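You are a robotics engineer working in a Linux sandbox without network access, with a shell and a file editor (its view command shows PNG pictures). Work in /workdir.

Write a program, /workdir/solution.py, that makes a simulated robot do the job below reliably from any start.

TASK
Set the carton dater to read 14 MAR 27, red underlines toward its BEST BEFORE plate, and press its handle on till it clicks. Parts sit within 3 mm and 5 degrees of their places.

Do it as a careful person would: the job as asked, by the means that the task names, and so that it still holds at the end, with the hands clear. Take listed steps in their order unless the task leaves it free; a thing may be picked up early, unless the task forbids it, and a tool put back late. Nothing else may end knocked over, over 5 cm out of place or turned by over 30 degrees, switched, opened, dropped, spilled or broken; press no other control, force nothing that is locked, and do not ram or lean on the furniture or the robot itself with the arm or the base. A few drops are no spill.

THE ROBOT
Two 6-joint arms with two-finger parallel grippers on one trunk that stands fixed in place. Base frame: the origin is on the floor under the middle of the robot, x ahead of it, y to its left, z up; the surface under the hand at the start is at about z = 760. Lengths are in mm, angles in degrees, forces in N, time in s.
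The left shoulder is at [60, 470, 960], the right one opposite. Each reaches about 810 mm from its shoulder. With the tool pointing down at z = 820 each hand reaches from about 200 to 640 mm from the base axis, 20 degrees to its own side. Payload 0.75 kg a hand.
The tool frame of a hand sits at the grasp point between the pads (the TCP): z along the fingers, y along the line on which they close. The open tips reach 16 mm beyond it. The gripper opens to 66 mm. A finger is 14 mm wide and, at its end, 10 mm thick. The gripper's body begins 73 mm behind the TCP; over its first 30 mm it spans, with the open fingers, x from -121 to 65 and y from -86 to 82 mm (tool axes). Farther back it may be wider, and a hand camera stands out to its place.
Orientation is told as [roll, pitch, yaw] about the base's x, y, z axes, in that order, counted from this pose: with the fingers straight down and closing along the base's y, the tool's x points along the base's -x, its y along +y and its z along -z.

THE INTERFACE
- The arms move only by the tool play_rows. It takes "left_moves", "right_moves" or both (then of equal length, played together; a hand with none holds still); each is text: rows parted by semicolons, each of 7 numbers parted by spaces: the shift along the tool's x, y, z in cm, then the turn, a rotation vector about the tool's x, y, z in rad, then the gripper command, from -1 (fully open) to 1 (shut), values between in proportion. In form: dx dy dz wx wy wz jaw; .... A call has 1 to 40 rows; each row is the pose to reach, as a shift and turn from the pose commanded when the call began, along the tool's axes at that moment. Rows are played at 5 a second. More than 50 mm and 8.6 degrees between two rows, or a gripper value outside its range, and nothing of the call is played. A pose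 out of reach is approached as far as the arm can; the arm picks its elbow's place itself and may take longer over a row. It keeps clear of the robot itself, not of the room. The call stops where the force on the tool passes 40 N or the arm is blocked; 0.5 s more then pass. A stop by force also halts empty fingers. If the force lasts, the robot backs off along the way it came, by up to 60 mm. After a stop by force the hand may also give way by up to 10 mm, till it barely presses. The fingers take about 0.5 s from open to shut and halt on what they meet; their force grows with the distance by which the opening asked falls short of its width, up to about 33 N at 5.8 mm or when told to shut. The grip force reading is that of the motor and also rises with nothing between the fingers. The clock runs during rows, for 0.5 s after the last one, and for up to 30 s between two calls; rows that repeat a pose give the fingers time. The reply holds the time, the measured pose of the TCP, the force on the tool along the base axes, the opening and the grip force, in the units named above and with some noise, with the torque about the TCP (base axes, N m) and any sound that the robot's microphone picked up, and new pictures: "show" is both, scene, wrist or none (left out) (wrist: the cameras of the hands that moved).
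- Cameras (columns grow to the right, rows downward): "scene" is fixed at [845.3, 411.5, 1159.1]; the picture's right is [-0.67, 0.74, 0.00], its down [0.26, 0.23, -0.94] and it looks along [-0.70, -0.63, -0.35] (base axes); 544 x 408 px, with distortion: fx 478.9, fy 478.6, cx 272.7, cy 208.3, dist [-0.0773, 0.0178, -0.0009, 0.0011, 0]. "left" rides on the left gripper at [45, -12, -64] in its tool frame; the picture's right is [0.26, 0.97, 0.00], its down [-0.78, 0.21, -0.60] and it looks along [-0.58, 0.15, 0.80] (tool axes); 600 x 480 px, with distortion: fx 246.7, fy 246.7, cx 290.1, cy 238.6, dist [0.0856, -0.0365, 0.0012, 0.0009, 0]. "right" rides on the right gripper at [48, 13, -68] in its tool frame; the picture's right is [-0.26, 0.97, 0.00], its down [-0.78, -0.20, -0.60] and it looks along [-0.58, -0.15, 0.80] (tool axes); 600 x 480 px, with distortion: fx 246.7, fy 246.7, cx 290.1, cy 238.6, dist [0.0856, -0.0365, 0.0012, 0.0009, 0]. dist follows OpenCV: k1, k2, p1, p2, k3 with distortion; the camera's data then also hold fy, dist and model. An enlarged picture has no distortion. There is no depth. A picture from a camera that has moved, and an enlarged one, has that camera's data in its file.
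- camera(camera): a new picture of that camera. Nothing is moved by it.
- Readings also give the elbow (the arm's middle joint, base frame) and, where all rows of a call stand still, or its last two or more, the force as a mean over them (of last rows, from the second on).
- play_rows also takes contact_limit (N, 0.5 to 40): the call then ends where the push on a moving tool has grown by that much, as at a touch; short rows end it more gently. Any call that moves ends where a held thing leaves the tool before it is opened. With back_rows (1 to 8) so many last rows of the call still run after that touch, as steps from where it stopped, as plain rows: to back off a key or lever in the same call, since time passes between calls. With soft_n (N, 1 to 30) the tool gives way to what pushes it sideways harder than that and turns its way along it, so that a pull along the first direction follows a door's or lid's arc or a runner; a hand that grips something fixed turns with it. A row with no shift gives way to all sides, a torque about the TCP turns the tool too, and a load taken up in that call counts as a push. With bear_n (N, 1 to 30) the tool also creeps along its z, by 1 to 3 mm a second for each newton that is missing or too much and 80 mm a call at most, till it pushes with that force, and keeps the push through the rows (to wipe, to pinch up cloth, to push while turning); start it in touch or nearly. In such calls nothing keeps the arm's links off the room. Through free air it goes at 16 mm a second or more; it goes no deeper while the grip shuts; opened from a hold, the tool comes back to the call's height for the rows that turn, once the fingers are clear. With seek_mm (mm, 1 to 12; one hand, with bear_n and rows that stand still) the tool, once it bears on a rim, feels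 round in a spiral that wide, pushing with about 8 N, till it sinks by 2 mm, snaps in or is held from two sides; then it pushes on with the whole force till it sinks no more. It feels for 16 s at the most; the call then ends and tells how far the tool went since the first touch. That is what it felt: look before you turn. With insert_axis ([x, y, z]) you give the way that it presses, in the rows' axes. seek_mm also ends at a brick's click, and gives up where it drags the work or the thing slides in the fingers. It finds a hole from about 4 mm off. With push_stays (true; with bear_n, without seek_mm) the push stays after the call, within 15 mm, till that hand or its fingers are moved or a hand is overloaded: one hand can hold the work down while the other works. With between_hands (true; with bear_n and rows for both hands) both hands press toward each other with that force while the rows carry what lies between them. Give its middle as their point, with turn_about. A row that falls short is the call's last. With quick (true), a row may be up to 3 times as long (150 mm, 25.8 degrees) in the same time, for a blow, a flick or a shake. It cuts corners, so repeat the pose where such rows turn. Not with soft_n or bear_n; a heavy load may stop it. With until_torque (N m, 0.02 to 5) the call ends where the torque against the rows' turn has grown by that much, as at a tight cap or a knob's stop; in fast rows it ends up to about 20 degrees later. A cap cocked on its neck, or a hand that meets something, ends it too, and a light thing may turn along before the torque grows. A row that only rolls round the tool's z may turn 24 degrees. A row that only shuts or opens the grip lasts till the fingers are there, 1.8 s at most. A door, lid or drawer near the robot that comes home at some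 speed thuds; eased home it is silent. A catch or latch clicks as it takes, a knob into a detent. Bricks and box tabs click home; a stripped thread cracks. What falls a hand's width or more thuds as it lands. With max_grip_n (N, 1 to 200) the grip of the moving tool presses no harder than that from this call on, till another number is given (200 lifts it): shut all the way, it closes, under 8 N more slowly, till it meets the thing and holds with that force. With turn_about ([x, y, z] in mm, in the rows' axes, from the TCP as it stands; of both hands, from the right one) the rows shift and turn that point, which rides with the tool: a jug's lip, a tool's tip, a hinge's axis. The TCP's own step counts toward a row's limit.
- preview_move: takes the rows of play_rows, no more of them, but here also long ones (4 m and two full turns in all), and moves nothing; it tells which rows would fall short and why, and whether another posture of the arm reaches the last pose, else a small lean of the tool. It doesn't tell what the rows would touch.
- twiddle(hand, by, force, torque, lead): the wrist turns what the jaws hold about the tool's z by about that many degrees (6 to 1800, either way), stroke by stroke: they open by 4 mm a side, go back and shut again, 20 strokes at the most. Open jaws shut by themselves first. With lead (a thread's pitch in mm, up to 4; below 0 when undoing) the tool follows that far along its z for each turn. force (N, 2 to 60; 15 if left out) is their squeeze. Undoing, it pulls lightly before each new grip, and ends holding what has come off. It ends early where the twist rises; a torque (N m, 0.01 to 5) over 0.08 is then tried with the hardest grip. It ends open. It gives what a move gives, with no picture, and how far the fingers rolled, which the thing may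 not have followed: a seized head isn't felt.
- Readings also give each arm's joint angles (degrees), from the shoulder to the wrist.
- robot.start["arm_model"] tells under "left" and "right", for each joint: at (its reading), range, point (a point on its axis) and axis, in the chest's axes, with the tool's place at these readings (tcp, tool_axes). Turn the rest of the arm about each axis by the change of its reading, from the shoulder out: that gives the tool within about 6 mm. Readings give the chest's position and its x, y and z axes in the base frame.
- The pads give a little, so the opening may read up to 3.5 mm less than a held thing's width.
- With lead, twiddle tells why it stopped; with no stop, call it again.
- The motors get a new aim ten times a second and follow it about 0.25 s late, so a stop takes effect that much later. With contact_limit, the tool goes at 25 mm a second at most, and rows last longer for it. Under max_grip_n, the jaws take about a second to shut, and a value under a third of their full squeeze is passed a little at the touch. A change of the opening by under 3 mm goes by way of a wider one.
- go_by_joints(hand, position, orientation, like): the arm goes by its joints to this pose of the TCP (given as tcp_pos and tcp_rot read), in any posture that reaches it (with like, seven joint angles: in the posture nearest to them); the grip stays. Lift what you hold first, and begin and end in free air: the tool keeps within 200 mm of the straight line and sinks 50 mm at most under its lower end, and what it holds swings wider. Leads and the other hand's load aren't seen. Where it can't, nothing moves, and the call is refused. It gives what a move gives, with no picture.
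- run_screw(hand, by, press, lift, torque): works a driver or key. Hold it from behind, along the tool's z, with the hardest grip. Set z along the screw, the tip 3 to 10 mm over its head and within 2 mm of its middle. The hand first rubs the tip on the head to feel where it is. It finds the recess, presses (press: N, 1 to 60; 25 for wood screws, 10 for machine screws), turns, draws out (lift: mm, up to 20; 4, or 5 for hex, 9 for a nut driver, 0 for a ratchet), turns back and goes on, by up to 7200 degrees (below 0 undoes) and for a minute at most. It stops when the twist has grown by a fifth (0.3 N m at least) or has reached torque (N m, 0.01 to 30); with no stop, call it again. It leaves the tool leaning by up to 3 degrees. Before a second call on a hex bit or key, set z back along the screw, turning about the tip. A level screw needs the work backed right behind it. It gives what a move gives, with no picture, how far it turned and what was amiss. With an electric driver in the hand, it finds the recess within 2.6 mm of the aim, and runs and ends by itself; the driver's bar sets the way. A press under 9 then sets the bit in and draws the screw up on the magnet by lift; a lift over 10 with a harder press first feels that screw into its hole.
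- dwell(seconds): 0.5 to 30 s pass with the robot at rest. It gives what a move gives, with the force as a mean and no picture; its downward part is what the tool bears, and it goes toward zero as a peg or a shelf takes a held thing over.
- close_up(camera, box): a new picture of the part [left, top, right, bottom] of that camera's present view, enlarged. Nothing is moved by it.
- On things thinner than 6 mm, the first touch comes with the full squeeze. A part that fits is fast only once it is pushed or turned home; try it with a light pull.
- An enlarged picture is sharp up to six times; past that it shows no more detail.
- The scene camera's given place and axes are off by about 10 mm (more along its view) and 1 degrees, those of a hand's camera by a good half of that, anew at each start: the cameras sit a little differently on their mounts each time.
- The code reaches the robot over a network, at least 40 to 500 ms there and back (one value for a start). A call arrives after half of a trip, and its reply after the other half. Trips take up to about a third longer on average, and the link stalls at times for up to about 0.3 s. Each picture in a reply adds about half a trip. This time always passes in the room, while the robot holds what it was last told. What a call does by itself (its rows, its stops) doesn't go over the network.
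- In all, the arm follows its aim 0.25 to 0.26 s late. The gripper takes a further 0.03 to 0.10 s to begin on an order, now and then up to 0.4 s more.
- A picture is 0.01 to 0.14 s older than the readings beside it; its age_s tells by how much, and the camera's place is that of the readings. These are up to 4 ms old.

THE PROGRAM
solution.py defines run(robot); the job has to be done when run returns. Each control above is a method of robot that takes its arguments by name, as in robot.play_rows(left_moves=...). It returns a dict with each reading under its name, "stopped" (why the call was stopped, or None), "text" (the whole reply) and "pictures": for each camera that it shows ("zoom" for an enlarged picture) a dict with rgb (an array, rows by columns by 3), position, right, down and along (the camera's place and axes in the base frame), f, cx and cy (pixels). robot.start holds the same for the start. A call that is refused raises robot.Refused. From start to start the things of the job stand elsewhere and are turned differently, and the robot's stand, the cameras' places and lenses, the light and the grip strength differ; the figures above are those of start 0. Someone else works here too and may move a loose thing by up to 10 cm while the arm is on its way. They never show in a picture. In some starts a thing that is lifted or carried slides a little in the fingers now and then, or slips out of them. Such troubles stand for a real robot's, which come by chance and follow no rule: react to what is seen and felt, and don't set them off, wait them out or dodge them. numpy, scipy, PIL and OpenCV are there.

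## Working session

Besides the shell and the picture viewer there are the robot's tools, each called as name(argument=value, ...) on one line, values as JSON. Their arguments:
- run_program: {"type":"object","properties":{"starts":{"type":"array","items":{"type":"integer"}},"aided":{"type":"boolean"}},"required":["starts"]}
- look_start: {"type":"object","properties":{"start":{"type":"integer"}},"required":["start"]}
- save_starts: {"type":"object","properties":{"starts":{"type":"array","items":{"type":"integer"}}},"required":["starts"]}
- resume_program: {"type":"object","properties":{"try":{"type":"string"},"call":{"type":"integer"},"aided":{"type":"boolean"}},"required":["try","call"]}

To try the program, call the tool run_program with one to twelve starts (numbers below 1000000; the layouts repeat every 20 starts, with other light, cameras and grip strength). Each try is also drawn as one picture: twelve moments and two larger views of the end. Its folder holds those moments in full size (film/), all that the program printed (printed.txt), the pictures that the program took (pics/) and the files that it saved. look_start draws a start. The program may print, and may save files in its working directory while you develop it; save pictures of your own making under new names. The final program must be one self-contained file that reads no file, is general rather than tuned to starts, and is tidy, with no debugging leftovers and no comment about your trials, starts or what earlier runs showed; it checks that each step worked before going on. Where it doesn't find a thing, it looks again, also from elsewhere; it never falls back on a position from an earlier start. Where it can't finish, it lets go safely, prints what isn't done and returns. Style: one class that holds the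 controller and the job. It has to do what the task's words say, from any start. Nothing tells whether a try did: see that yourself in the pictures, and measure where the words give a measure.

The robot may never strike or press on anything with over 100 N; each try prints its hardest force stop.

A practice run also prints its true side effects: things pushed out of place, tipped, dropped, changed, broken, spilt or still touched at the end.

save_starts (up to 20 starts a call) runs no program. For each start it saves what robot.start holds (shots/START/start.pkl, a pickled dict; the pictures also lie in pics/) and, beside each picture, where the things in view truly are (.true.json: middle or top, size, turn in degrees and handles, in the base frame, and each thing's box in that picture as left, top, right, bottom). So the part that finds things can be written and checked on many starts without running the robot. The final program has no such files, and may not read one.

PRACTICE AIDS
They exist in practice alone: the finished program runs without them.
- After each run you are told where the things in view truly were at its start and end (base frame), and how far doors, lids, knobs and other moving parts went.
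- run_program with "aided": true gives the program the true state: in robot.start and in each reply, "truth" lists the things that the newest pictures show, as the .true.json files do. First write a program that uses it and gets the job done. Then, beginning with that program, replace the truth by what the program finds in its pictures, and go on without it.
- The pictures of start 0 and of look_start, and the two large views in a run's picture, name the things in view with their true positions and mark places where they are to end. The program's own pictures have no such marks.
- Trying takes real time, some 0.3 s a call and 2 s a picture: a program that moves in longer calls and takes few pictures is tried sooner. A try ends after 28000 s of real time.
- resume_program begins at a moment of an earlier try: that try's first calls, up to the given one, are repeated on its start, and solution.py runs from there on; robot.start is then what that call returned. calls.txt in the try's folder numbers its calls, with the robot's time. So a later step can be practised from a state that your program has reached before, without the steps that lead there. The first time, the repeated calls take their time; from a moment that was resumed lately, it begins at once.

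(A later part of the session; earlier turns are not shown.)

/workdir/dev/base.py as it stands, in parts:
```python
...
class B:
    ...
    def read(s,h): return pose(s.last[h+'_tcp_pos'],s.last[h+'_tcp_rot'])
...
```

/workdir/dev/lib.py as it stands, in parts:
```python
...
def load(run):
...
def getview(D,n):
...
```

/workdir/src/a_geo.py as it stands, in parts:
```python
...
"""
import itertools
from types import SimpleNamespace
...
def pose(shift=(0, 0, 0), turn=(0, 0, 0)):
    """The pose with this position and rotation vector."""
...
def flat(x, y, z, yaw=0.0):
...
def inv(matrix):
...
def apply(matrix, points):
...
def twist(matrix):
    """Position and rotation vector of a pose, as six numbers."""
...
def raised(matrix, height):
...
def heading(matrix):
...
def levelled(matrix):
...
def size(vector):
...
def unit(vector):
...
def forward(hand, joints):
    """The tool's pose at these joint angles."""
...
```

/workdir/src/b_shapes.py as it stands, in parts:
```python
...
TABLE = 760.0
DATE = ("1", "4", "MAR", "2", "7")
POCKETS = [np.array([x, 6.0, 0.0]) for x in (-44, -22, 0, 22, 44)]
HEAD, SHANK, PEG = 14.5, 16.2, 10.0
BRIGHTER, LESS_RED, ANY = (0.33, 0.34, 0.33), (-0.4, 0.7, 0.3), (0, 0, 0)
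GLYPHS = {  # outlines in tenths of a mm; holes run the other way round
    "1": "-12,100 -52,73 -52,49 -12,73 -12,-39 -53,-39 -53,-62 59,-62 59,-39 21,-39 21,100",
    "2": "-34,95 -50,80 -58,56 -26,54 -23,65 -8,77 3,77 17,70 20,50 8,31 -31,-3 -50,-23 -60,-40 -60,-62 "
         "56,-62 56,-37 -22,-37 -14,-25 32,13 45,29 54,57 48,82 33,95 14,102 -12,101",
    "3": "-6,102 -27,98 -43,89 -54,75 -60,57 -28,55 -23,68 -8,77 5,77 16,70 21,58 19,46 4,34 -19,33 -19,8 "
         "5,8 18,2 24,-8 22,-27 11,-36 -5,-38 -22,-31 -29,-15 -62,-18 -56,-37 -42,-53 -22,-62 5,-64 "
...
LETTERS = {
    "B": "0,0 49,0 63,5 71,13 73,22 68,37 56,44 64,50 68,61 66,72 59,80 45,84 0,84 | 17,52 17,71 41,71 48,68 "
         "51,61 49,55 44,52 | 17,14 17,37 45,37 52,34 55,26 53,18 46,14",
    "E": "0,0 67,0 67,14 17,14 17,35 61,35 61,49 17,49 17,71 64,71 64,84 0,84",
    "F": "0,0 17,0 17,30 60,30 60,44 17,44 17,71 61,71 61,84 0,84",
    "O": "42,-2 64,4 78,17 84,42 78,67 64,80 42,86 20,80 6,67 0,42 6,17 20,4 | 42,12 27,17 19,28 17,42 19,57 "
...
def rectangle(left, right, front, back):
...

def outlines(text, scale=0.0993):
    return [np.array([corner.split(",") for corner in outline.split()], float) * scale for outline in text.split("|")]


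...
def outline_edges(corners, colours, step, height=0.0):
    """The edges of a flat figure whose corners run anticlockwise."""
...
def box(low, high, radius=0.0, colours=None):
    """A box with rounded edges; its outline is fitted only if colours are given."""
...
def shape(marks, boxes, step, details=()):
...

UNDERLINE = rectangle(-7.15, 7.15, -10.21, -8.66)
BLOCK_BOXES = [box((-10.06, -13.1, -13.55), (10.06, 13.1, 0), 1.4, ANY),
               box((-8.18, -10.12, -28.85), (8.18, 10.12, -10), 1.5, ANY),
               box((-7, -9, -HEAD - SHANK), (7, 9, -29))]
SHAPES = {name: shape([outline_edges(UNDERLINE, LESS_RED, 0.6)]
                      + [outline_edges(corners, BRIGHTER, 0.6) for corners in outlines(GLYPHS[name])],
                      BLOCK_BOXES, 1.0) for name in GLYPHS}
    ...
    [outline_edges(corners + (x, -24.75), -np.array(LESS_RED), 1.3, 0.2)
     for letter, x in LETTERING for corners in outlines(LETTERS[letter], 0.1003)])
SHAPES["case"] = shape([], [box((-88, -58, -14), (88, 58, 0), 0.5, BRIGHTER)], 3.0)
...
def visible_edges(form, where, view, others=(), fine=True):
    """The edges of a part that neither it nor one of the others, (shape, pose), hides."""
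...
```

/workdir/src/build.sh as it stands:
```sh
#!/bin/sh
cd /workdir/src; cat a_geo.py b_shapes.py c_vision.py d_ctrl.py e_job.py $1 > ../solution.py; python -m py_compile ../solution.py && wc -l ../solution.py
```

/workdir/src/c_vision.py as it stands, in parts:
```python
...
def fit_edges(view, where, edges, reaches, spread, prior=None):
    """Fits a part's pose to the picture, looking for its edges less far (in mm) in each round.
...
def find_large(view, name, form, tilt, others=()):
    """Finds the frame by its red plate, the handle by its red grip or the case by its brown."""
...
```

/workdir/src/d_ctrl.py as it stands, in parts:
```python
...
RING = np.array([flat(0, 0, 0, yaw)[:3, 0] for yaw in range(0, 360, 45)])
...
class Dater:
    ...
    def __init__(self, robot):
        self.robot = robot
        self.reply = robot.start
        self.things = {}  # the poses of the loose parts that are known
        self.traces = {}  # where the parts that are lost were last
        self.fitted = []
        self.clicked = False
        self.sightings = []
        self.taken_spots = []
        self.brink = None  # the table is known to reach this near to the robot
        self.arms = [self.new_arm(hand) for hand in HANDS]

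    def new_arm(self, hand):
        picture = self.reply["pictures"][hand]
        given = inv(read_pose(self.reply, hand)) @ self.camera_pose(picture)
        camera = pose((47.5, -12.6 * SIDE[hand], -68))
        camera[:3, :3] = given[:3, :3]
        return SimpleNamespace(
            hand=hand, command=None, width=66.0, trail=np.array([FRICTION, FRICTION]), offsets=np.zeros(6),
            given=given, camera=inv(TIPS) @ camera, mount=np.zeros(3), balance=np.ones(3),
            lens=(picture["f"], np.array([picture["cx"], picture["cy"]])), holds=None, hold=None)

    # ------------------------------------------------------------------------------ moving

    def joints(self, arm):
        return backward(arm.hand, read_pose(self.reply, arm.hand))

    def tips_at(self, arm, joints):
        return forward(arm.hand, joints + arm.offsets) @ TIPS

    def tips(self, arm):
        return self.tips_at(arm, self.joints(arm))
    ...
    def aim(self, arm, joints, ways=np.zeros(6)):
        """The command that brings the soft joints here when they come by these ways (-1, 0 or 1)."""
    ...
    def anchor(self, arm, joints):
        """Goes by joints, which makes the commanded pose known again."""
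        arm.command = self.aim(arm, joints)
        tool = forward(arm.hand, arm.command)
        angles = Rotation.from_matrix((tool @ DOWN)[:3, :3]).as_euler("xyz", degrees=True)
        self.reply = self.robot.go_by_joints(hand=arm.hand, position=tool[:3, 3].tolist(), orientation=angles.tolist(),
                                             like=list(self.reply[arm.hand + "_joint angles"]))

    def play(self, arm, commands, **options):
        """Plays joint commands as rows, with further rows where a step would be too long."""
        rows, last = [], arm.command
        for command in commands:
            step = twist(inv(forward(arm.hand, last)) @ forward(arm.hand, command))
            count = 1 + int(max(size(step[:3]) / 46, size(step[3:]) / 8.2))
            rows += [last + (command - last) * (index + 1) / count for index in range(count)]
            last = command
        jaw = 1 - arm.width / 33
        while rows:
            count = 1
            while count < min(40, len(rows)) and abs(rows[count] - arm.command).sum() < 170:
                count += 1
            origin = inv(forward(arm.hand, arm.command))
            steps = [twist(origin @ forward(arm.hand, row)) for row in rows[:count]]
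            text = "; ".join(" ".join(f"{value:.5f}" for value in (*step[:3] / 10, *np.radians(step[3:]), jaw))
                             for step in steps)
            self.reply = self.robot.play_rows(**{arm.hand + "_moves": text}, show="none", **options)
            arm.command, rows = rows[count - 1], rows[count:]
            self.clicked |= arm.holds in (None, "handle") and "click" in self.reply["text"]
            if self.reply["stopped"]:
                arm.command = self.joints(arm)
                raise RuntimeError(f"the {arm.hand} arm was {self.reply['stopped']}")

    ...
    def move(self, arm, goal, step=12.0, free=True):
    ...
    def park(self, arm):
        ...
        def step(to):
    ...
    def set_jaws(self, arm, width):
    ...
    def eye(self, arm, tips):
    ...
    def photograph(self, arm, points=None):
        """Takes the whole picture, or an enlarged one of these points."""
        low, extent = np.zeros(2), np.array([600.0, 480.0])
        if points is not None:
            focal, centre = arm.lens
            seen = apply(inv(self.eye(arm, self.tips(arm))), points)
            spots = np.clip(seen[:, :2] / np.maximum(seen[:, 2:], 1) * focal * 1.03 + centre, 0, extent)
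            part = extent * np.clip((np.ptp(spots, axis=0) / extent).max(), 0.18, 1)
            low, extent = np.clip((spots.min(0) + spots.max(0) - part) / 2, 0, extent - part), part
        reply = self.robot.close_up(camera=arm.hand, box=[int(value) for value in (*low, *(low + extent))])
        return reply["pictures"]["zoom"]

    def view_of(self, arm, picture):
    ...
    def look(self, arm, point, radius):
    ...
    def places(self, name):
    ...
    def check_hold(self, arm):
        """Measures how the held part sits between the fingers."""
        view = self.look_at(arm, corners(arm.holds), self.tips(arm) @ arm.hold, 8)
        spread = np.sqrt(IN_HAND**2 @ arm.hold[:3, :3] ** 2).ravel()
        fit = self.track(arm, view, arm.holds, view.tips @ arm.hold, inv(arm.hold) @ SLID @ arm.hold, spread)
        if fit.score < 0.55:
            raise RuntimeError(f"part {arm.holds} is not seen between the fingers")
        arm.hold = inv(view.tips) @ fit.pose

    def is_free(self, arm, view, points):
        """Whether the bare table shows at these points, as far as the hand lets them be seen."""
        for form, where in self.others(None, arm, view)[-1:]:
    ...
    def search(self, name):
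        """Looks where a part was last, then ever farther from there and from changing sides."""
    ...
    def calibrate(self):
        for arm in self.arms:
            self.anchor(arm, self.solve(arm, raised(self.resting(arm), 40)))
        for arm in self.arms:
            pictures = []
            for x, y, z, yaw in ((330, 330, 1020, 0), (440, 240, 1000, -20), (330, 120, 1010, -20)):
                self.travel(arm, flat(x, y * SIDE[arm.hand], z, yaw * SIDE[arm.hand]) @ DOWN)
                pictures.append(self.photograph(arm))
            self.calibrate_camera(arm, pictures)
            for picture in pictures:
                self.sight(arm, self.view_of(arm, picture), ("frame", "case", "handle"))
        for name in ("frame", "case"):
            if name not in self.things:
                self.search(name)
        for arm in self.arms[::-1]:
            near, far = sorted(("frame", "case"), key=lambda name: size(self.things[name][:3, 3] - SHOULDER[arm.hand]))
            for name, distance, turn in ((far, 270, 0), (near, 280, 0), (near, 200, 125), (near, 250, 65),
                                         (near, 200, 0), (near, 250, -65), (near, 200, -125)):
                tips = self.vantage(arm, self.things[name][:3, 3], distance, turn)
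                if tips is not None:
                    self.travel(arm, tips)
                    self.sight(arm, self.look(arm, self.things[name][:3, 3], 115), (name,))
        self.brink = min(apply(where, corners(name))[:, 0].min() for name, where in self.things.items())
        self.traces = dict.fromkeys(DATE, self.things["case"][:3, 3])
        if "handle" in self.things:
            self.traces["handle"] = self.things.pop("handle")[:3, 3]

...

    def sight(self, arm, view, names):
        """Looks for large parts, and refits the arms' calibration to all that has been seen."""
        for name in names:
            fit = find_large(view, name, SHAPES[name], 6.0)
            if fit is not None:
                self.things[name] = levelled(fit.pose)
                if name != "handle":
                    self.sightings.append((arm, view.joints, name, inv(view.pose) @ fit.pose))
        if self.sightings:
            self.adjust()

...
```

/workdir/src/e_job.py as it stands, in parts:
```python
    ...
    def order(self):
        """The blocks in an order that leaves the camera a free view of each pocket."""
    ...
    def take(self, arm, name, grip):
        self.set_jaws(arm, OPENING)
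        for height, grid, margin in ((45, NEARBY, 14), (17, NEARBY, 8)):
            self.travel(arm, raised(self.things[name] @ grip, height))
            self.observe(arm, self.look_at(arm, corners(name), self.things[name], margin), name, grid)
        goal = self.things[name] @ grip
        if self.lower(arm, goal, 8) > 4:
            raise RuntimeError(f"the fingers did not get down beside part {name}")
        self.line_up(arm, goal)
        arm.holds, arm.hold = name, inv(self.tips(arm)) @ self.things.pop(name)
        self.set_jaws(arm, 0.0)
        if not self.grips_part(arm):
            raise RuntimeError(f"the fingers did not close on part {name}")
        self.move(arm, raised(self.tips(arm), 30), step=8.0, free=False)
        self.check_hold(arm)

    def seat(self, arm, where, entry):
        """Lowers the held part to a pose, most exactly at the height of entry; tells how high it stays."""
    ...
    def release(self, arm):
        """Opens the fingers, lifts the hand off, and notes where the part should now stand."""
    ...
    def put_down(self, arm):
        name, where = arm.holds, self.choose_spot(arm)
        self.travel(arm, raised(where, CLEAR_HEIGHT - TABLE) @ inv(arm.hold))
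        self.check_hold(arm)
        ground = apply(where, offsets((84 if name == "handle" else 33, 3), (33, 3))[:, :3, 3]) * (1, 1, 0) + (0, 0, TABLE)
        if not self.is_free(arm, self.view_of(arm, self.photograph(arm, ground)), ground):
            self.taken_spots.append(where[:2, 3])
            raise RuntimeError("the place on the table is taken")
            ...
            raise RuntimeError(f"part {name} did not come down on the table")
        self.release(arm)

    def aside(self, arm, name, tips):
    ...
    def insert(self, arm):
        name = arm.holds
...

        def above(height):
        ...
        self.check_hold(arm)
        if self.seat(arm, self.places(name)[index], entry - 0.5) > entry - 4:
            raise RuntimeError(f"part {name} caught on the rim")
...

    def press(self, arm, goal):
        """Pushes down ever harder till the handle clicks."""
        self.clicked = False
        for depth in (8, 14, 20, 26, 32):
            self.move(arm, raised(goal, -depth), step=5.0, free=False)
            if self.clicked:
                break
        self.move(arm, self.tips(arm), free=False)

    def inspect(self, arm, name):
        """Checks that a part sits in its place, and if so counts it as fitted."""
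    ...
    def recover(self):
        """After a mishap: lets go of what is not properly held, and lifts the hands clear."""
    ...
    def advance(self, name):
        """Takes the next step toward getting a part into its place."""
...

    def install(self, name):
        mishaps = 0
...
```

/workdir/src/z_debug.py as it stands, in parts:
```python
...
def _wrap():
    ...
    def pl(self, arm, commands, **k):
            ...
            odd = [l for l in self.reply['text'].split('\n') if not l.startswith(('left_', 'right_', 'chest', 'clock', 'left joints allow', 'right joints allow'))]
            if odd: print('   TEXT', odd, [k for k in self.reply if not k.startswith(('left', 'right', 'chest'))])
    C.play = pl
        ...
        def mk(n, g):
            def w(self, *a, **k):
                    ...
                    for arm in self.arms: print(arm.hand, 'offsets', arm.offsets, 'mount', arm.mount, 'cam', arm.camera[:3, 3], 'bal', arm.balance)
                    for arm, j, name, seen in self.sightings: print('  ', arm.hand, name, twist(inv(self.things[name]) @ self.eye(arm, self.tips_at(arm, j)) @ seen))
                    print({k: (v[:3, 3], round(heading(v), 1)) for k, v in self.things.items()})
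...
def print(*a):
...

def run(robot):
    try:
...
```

```bash
cd /workdir/dev; cat > t34.py <<'E'
from lib import *
import sys
for r in sys.argv[1:]:
    D=load(r);seen={}
    for n,name,fit in D.fits:
        w=D.V[n]
        if name in GLYPHS and w['holds']==name and fit.score>.8:
            v=getview(D,n);E=visible_edges(SHAPES[name],fit.pose,v);mark=abs(E[:,2])<1e-6
            ray=unit(fit.pose[:3,3]-v.pose[:3,3]);sp=np.sqrt(np.array([(4,0.7,4),(0.7,8,0.7)])**2@w['hold'][:3,:3]**2).ravel()
            out=[]
            for sel in (mark,~mark):
                f=fit_edges(v,fit.pose,E[sel],(0.7,.4,.4),np.r_[8,8,8,.01,.01,.01]);out.append((f.pose-fit.pose)[:3,3]@ray)
            tilt=round(np.degrees(np.arcsin(-v.tips[2,0]))/15)*15
            seen.setdefault((w['hand'][0],name,tilt),[]).append(out)
    print(r,' | '.join('%s%s t%d g%.1f s%.1f'%(*k,*np.median(v,0)) for k,v in seen.items()))
E
python t34.py 014_start0 014_start2 014_start3 014_start4 014_start7 014_start8
```

```text
014_start0 l7 t0 g-0.3 s0.2 | r7 t0 g-0.8 s0.4 | l2 t0 g-0.6 s0.2 | r2 t0 g-0.7 s0.3 | lMAR t0 g-0.1 s-0.0 | rMAR t0 g-0.3 s0.1 | r4 t15 g0.0 s-0.0 | r1 t-15 g-0.3 s1.0
014_start2 l1 t0 g-0.6 s0.3 | r1 t15 g0.1 s-0.0 | l4 t0 g-0.6 s0.4 | r4 t15 g0.0 s0.0 | lMAR t0 g-0.3 s0.2 | rMAR t0 g-0.2 s0.1 | l2 t0 g-0.7 s0.3 | r2 t0 g-0.7 s0.4 | l7 t0 g-0.7 s0.3 | r7 t0 g-0.7 s0.4
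014_start3 l7 t-15 g-0.2 s0.2 | l2 t-15 g-0.5 s0.2 | lMAR t15 g0.1 s-0.2 | l4 t0 g-0.6 s0.3 | l1 t0 g-0.4 s0.1
014_start4 l1 t15 g0.1 s-0.0 | l4 t15 g-0.2 s0.0 | lMAR t15 g0.1 s-0.0 | l2 t15 g-0.0 s0.0 | l7 t0 g-0.9 s0.4 | r7 t15 g-0.0 s0.1
014_start7 l1 t30 g0.8 s-0.3
014_start8 l7 t15 g-0.1 s0.1 | l2 t0 g-0.8 s0.3 | lMAR t0 g-0.2 s-0.1 | l4 t0 g-0.4 s0.0 | l1 t0 g-0.5 s0.0
```

```bash
cd /workdir/dev; cat > t35.py <<'E'
from lib import *
import sys
V=[]
for r in ('014_start0','014_start2','014_start3','014_start4','014_start7','014_start8','013_start2','013_start3'):
    D=load(r);seen=set()
    for n,name,fit in D.fits:
        w=D.V[n]
        if name in GLYPHS and w['holds']==name and fit.score>.8:
            tilt=round(np.degrees(np.arcsin(-w['tips'][2,0]))/15)*15;k=(w['hand'],name,tilt,n if tilt==30 else 0)
            if k in seen: continue
            seen.add(k);V.append((tilt,name,getview(D,n),fit,np.sqrt(np.array([(4,0.7,4),(0.7,8,0.7)])**2@w['hold'][:3,:3]**2).ravel()))
def test(g=0.0993,hx=10.06,hy=13.1,hz=13.55,sx=8.18,sy=10.12,sz=28.85):
    B=[box((-hx,-hy,-hz),(hx,hy,0),1.4,ANY),box((-sx,-sy,-sz),(sx,sy,-10),1.5,ANY),box((-7,-9,-30.7),(7,9,-29))]
    S={n:shape([outline_edges(UNDERLINE*g/.0993,LESS_RED,.6)]+[outline_edges(c,BRIGHTER,.6) for c in outlines(GLYPHS[n],g)],B,1.) for n in DATE}
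    R={}
    for tilt,name,v,fit,sp in V:
        f=fit
        for _ in range(2): f=fit_edges(v,f.pose,visible_edges(S[name],f.pose,v),(.7,.4,.4),sp,fit.pose)
        foot=lambda T:apply(T,(0,0,-30))
        ray=unit(fit.pose[:3,3]-v.pose[:3,3]);R.setdefault(tilt,[]).append(((foot(f.pose)-foot(fit.pose))@ray,f.score,twist(inv(fit.pose)@f.pose)[4]*np.sign((inv(fit.pose)@v.pose)[0,3])))
    print(dict(g=g,hx=hx,hy=hy,hz=hz,sx=sx,sy=sy,sz=sz),' | '.join('t%d %.2f sc %.3f p %.2f'%(k,*np.mean(R[k],0)) for k in sorted(R)))
test();test(g=.1003);test(g=.1003,sz=29.15);test(g=.1003,sz=29.15,hx=10.14,hy=13.2,hz=13.65,sx=8.24,sy=10.2);test(g=.1003,sz=29.4,hx=10.1,hy=13.15,hz=13.8,sx=8.22,sy=10.2);test(g=.1003,sz=29.1,hx=10.1,hy=13.2,hz=13.6,sx=8.3,sy=10.3)
E
python t35.py
```

```text
{'g': 0.0993, 'hx': 10.06, 'hy': 13.1, 'hz': 13.55, 'sx': 8.18, 'sy': 10.12, 'sz': 28.85} t-15 0.03 sc 0.859 p -0.01 | t0 0.03 sc 0.967 p -0.01 | t15 -0.00 sc 0.959 p 0.01 | t30 0.00 sc 0.914 p 0.00
{'g': 0.1003, 'hx': 10.06, 'hy': 13.1, 'hz': 13.55, 'sx': 8.18, 'sy': 10.12, 'sz': 28.85} t-15 0.34 sc 0.892 p -0.28 | t0 0.31 sc 0.978 p -0.19 | t15 0.38 sc 0.976 p -0.30 | t30 0.06 sc 0.891 p -0.13
{'g': 0.1003, 'hx': 10.06, 'hy': 13.1, 'hz': 13.55, 'sx': 8.18, 'sy': 10.12, 'sz': 29.15} t-15 0.34 sc 0.892 p -0.26 | t0 0.39 sc 0.979 p 0.02 | t15 0.75 sc 0.975 p -0.04 | t30 0.60 sc 0.908 p 0.18
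{'g': 0.1003, 'hx': 10.14, 'hy': 13.2, 'hz': 13.65, 'sx': 8.24, 'sy': 10.2, 'sz': 29.15} t-15 0.80 sc 0.870 p -0.05 | t0 0.80 sc 0.972 p 0.00 | t15 0.87 sc 0.963 p 0.01 | t30 0.88 sc 0.918 p 0.03
{'g': 0.1003, 'hx': 10.1, 'hy': 13.15, 'hz': 13.8, 'sx': 8.22, 'sy': 10.2, 'sz': 29.4} t-15 0.63 sc 0.889 p -0.02 | t0 0.77 sc 0.978 p 0.18 | t15 1.09 sc 0.975 p 0.24 | t30 1.31 sc 0.932 p 0.22
{'g': 0.1003, 'hx': 10.1, 'hy': 13.2, 'hz': 13.6, 'sx': 8.3, 'sy': 10.3, 'sz': 29.1} t-15 0.63 sc 0.882 p -0.15 | t0 0.66 sc 0.967 p 0.17 | t15 0.89 sc 0.944 p 0.07 | t30 0.87 sc 0.910 p 0.15
```

```bash
cd /workdir/dev; grep -B12 -A14 "part 4 is not where" ../runs/014_start2/log.txt | grep -v " nd " | cut -c1-170; grep -h "track" ../runs/014*/log.txt | awk '{if ($6<0.8) print}' | cut -c1-150
```

```text
   -> 1.7552549185594444
   -> 1.7552549185594444
355.4 >> release ['left']
   mv 359.2 l 5 d [-0. -0. 32.] err [ 0.18  0.01 -4.48] dq [ 0.01  0.56 -0.13  0.01 -0.2   0.24] 
359.2 >> take ['right', '4', array([   0.  ,    0.  ,  -10.  , -178.46,    0.  ,   23.49])]
   mv 367.1 l 28 d [-22.04 340.55 149.47] err [-0.45 -0.17  1.32] dq [-0.08 -0.48  0.22  0.03 -0.22 -0.26] 
   mv 372.9 r 19 d [  21.87  419.87 -135.53] err [-0.13  0.08 -0.18] dq [-0.    0.04 -0.05  0.05  0.05  0.22] 
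  pic 42 track 4 score 0.01 n 3 moved [ 3.07  5.74 -0.18 -0.   -0.   -1.76] at [365.34  34.33 790.77] -121.8
Trouble: part 4 is not where it was expected
372.9 >> recover []
   mv 375.9 r 3 d [ 0.    0.   20.56] err [-0.83 -0.66 -3.19] dq [ 0.02  0.3   0.    0.06  0.11 -0.02] ('F', [-0.7, -1.8, -0.5])
375.9 >> search ['4']
   mv 381.4 r 18 d [ -20.95 -419.27  116.86] err [1.41 0.12 0.29] dq [-0.04  0.09 -0.16 -0.03 -0.14  0.07] 
   mv 385.1 l 12 d [  12.9  -307.89   10.49] err [-0.35  0.21  0.82] dq [-0.04  0.1  -0.32  0.04  0.43  0.01] 
  pic 43 track 3 score 1.00 n 261 moved [ 0.02 -0.31  0.95  0.06  0.   -0.52] at [419.75 124.76 796.95] -77.1
  pic 43 track 4 score 0.93 n 262 moved [ 0.27  0.98 -2.14 -0.01 -0.03 -0.27] at [433.82   8.5  793.86] -120.0
386.5 >> take ['right', '4', array([   0.  ,    0.  ,  -10.  , -178.46,    0.  ,   23.49])]
   mv 394.4 l 12 d [-13.31 308.29 -13.93] err [-0.52  0.46  1.31] dq [ 0.03 -0.3   0.05  0.04  0.1  -0.15] 
   mv 400.0 r 18 d [  92.54  388.4  -131.94] err [0.56 1.2  2.86] dq [ 0.05 -0.04 -0.44 -0.07  0.27 -0.24] 
  pic 44 track 4 score 0.91 n 265 moved [ 0.53  1.42 -1.18  0.08 -0.23  0.17] at [434.78   7.34 792.68] -119.9
   mv 403.0 r 3 d [  0.4   -2.36 -32.03] err [-0.81  0.99  0.46] dq [ 0.08  0.05 -0.19  0.14  0.16 -0.21] 
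  pic 45 track 4 score 0.90 n 266 moved [ 0.4   0.01 -0.26 -0.02 -0.27  0.09] at [434.6    6.99 792.42] -119.8
403.0 >> lower ['right', array([434.6 ,   6.99, 782.42, -83.61, 144.18,  11.01]), '.']
  pic 42 track 4 score 0.01 n 3 moved [ 3.07  5.74 -0.18 -0.   -0.   -1.76] at [365.34  34.33 790.77] -121.8
  pic 78 track handle score 0.79 n 167 moved [ 0.04  0.12 -0.02 -0.45 -0.23 -0.21] at [440.83  44.96 862.74] -77.0
  pic 82 track handle score 0.76 n 163 moved [-0.06  0.02 -0.08  0.01  0.04  0.04] at [440.43  44.67 865.41] -76.8
```

```bash
cd /workdir/src; python - <<'E'
s=open('b_shapes.py').read()
s=s.replace("14.5, 16.2, 10.0","14.5, 16.5, 10.0").replace("def outlines(text, scale=0.0993):","def outlines(text):").replace("float) * scale for","float) * 0.1003 for").replace("outlines(LETTERS[letter], 0.1003)","outlines(LETTERS[letter])")
s=s.replace("rectangle(-7.15, 7.15, -10.21, -8.66)","rectangle(-7.22, 7.22, -10.31, -8.75)")
s=s.replace("box((-10.06, -13.1, -13.55), (10.06, 13.1, 0), 1.4, ANY)","box((-10.1, -13.12, -13.8), (10.1, 13.12, 0), 1.4, ANY)").replace("box((-8.18, -10.12, -28.85), (8.18, 10.12, -10), 1.5, ANY)","box((-8.2, -10.15, -29.4), (8.2, 10.15, -10), 1.5, ANY)")
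open('b_shapes.py','w').write(s)

s=open('d_ctrl.py').read()
s=s.replace('''holds=None, hold=None)''','''holds=None, hold=None,
            nearness=0.0, catches=0)''')
s=s.replace('''    # ------------------------------------------------------------------------------ moving
''','''    def call(self, control, **arguments):
        """Uses one of the robot's controls, and listens for the handle's catch."""
        try:
            reply = getattr(self.robot, control)(**arguments)
        except self.robot.Refused as refusal:
            raise RuntimeError(f"{control} was refused: {refusal}") from None
        self.clicked |= any(sound in str(reply.get("heard")) for sound in ("snap", "click"))
        return reply

    # ------------------------------------------------------------------------------ moving
''')
s=s.replace('''        arm.command = self.aim(arm, joints)
        tool = forward(arm.hand, arm.command)
''','''        command = self.aim(arm, joints)
        tool = forward(arm.hand, command)
''')
s=s.replace('''self.robot.go_by_joints(hand=arm.hand, position=tool[:3, 3].tolist(), orientation=angles.tolist(),
                                             like=list(self.reply[arm.hand + "_joint angles"]))
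''','''self.call("go_by_joints", hand=arm.hand, position=tool[:3, 3].tolist(),
                               orientation=angles.tolist(), like=list(self.reply[arm.hand + "_joint angles"]))
        arm.command = command
''')
s=s.replace('self.robot.play_rows(**{arm.hand + "_moves": text}, show="none", **options)','self.call("play_rows", **{arm.hand + "_moves": text}, show="none")').replace("def play(self, arm, commands, **options):","def play(self, arm, commands):")
s=s.replace('''            self.clicked |= arm.holds in (None, "handle") and "click" in self.reply["text"]
''','')
s=s.replace('self.robot.close_up(camera=arm.hand, box=','self.call("close_up", camera=arm.hand, box=')
s=s.replace('''        arm.hold = inv(view.tips) @ fit.pose
''','''        arm.hold = inv(view.tips) @ fit.pose
        ray = (view.tips @ arm.hold - view.pose)[:3, 3]
        arm.hold = inv(view.tips) @ pose(ray / abs(ray[2]) * arm.nearness) @ fit.pose
''').replace('''        arm.hold = inv(view.tips) @ fit.pose
        ray = (view.tips @ arm.hold - view.pose)[:3, 3]
''','''        ray = apply(fit.pose, (0, 0, -SHAPES[arm.holds].height)) - view.pose[:3, 3]
''')
s=s.replace('''                    self.sight(arm, self.look(arm, self.things[name][:3, 3], 115), (name,))
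''','''                    if not self.sight(arm, self.look(arm, self.things[name][:3, 3], 115), name):
                        self.sight(arm, self.view_of(arm, self.photograph(arm)), name)
''')
s=s.replace('''            for picture in pictures:
                self.sight(arm, self.view_of(arm, picture), ("frame", "case", "handle"))
''','''            for picture, name in itertools.product(pictures, ("frame", "case", "handle")):
                self.sight(arm, self.view_of(arm, picture), name)
''')
a=s.index("    def sight(self")
s=s[:a]+'''    def sight(self, arm, view, name):
        """Looks for a large part; the frame and the case serve as landmarks for the calibration."""
        fit = find_large(view, name, SHAPES[name], 6.0)
        if fit is not None and name == "handle":
            self.things[name] = levelled(fit.pose)
        elif fit is not None:
            earlier = [sighting.mark for sighting in self.sightings if sighting.mark.name == name]
            new = SimpleNamespace(name=name, pose=fit.pose)
            sighting = SimpleNamespace(arm=arm, joints=view.joints, seen=inv(view.pose) @ fit.pose, mark=[new, *earlier][-1])
            self.sightings.append(sighting)
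            self.adjust()
            if size(self.disagreement(sighting)[:3]) > 12:  # someone has moved it
                sighting.mark = new
                self.adjust()
        return fit is not None

    def disagreement(self, sighting):
        seen = self.eye(sighting.arm, self.tips_at(sighting.arm, sighting.joints)) @ sighting.seen
        error = inv(sighting.mark.pose) @ seen
        return twist(error @ flat(0, 0, 0, 180 * (sighting.mark.name == "case" and error[0, 0] < 0)))

    def adjust(self):
        """Fits the joints' offsets and the cameras' turns so that all sightings agree and lie level."""
        marks = list({id(sighting.mark): sighting.mark for sighting in self.sightings}.values())

        def misses(values):
            for arm, own in zip(self.arms, values[:18].reshape(2, 9)):
                arm.offsets, arm.mount = own[:6], own[6:]
            for mark, (x, y, yaw) in zip(marks, values[18:].reshape(-1, 3)):
                self.things[mark.name] = mark.pose = flat(x, y, TABLE + SHAPES[mark.name].height, yaw)
            errors = [self.disagreement(sighting) / (1, 1, 1.5, 0.6, 0.5, 0.3) * 220 / size(sighting.seen[:3, 3])
                      for sighting in self.sightings]
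            return np.r_[np.ravel(errors), values[:18] / np.tile((2, 2, 2, 5, 5, 5, 0.8, 0.8, 0.8), 2)]

        values = np.concatenate([np.r_[arm.offsets, arm.mount] for arm in self.arms]
                                + [np.r_[mark.pose[:2, 3], heading(mark.pose)] for mark in marks])
        for loss in ("soft_l1", "cauchy"):
            values = least_squares(misses, values, loss=loss, f_scale=2.0, x_scale="jac", max_nfev=20).x
        misses(values)

'''
open('d_ctrl.py','w').write(s)

s=open('e_job.py').read()
s=s.replace('''        self.set_jaws(arm, 0.0)
        if not''','''        arm.nearness, arm.catches = 0.0, 0
        self.set_jaws(arm, 0.0)
        if not''')
a=s.index("        if self.seat(arm, self.places(name)");b=s.index("        self.release(arm)\n        if size(shift")
s=s[:a]+'''        self.clicked = False
        trial = pose(RING[3 * arm.catches % 8] * 1.2 * (arm.catches > 1))
        short = self.seat(arm, trial @ self.places(name)[index], entry - 0.5)
        if short > entry - 4:
            arm.catches += 1
            arm.nearness = min(2.0, arm.nearness + max(0, short - entry - 0.4))
            raise RuntimeError(f"part {name} caught on the rim")
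        if name == "handle":
            self.press(arm, above(-entry))
'''+s[b:]
a=s.index("    def press(self");b=s.index("    def inspect(self")
s=s[:a]+'''    def press(self, arm, goal):
        """Pushes down ever harder till the handle clicks."""
        for depth in (8, 14, 20, 26, 32):
            if not self.clicked:
                self.move(arm, raised(goal, -depth), step=5.0, free=False)
        self.move(arm, self.tips(arm), free=False)
        if not self.clicked:
            raise RuntimeError("the handle did not click")

'''+s[b:]
a=s.index("    def install(self");b=s.index("def run(robot)")
s=s[:a]+'''    def persist(self, step, done):
        """Repeats a step till it is done, and gives up after too many mishaps."""
        mishaps = 0
        while not done():
            try:
                step()
            except RuntimeError as mishap:
                print(f"Trouble: {mishap}")
                mishaps += 1
                if mishaps > 9:
                    raise
                with contextlib.suppress(RuntimeError):
                    self.recover()

    def withdraw(self):
        """Puts down whatever is still held, and takes both hands away."""
        for arm in self.arms:
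            for _ in range(4):
                with contextlib.suppress(RuntimeError):
                    self.recover()
                    if arm.holds:
                        self.put_down(arm)
                    self.park(arm)
                    break

    def run(self):
        try:
            self.calibrate()
            for name in ("handle", "MAR"):
                self.search(name)
            for name in self.order() + ("handle",):
                self.persist(lambda: self.advance(name), lambda: name in self.fitted)
            print("The dater reads 14 MAR 27 and its handle is on.")
        except RuntimeError as failure:
            missing = [name for name in DATE + ("handle",) if name not in self.fitted]
            print(f"Not done: {', '.join(missing)} not fitted, because {failure}.")
        self.withdraw()


'''+s[b:]
open('e_job.py','w').write(s)
s=open('a_geo.py').read()
s=s.replace("import itertools","import contextlib\nimport itertools")
open('a_geo.py','w').write(s)
s=open('z_debug.py').read()
s=s.replace("for arm, j, name, seen in self.sightings: print('  ', arm.hand, name, twist(inv(self.things[name]) @ self.eye(arm, self.tips_at(arm, j)) @ seen))","for g in self.sightings: print('  ', g.arm.hand, g.mark.name, g.mark.pose[:2, 3], self.disagreement(g))")
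s=s.replace("if odd: print('   TEXT', odd, [k for k in self.reply if not k.startswith(('left', 'right', 'chest'))])","if odd: print('   TEXT', self.reply['clock'], odd, repr(self.reply.get('heard')), repr(self.reply['stopped']))")
open('z_debug.py','w').write(s)
E
./build.sh z_debug.py
```

```text
1326 ../solution.py
```

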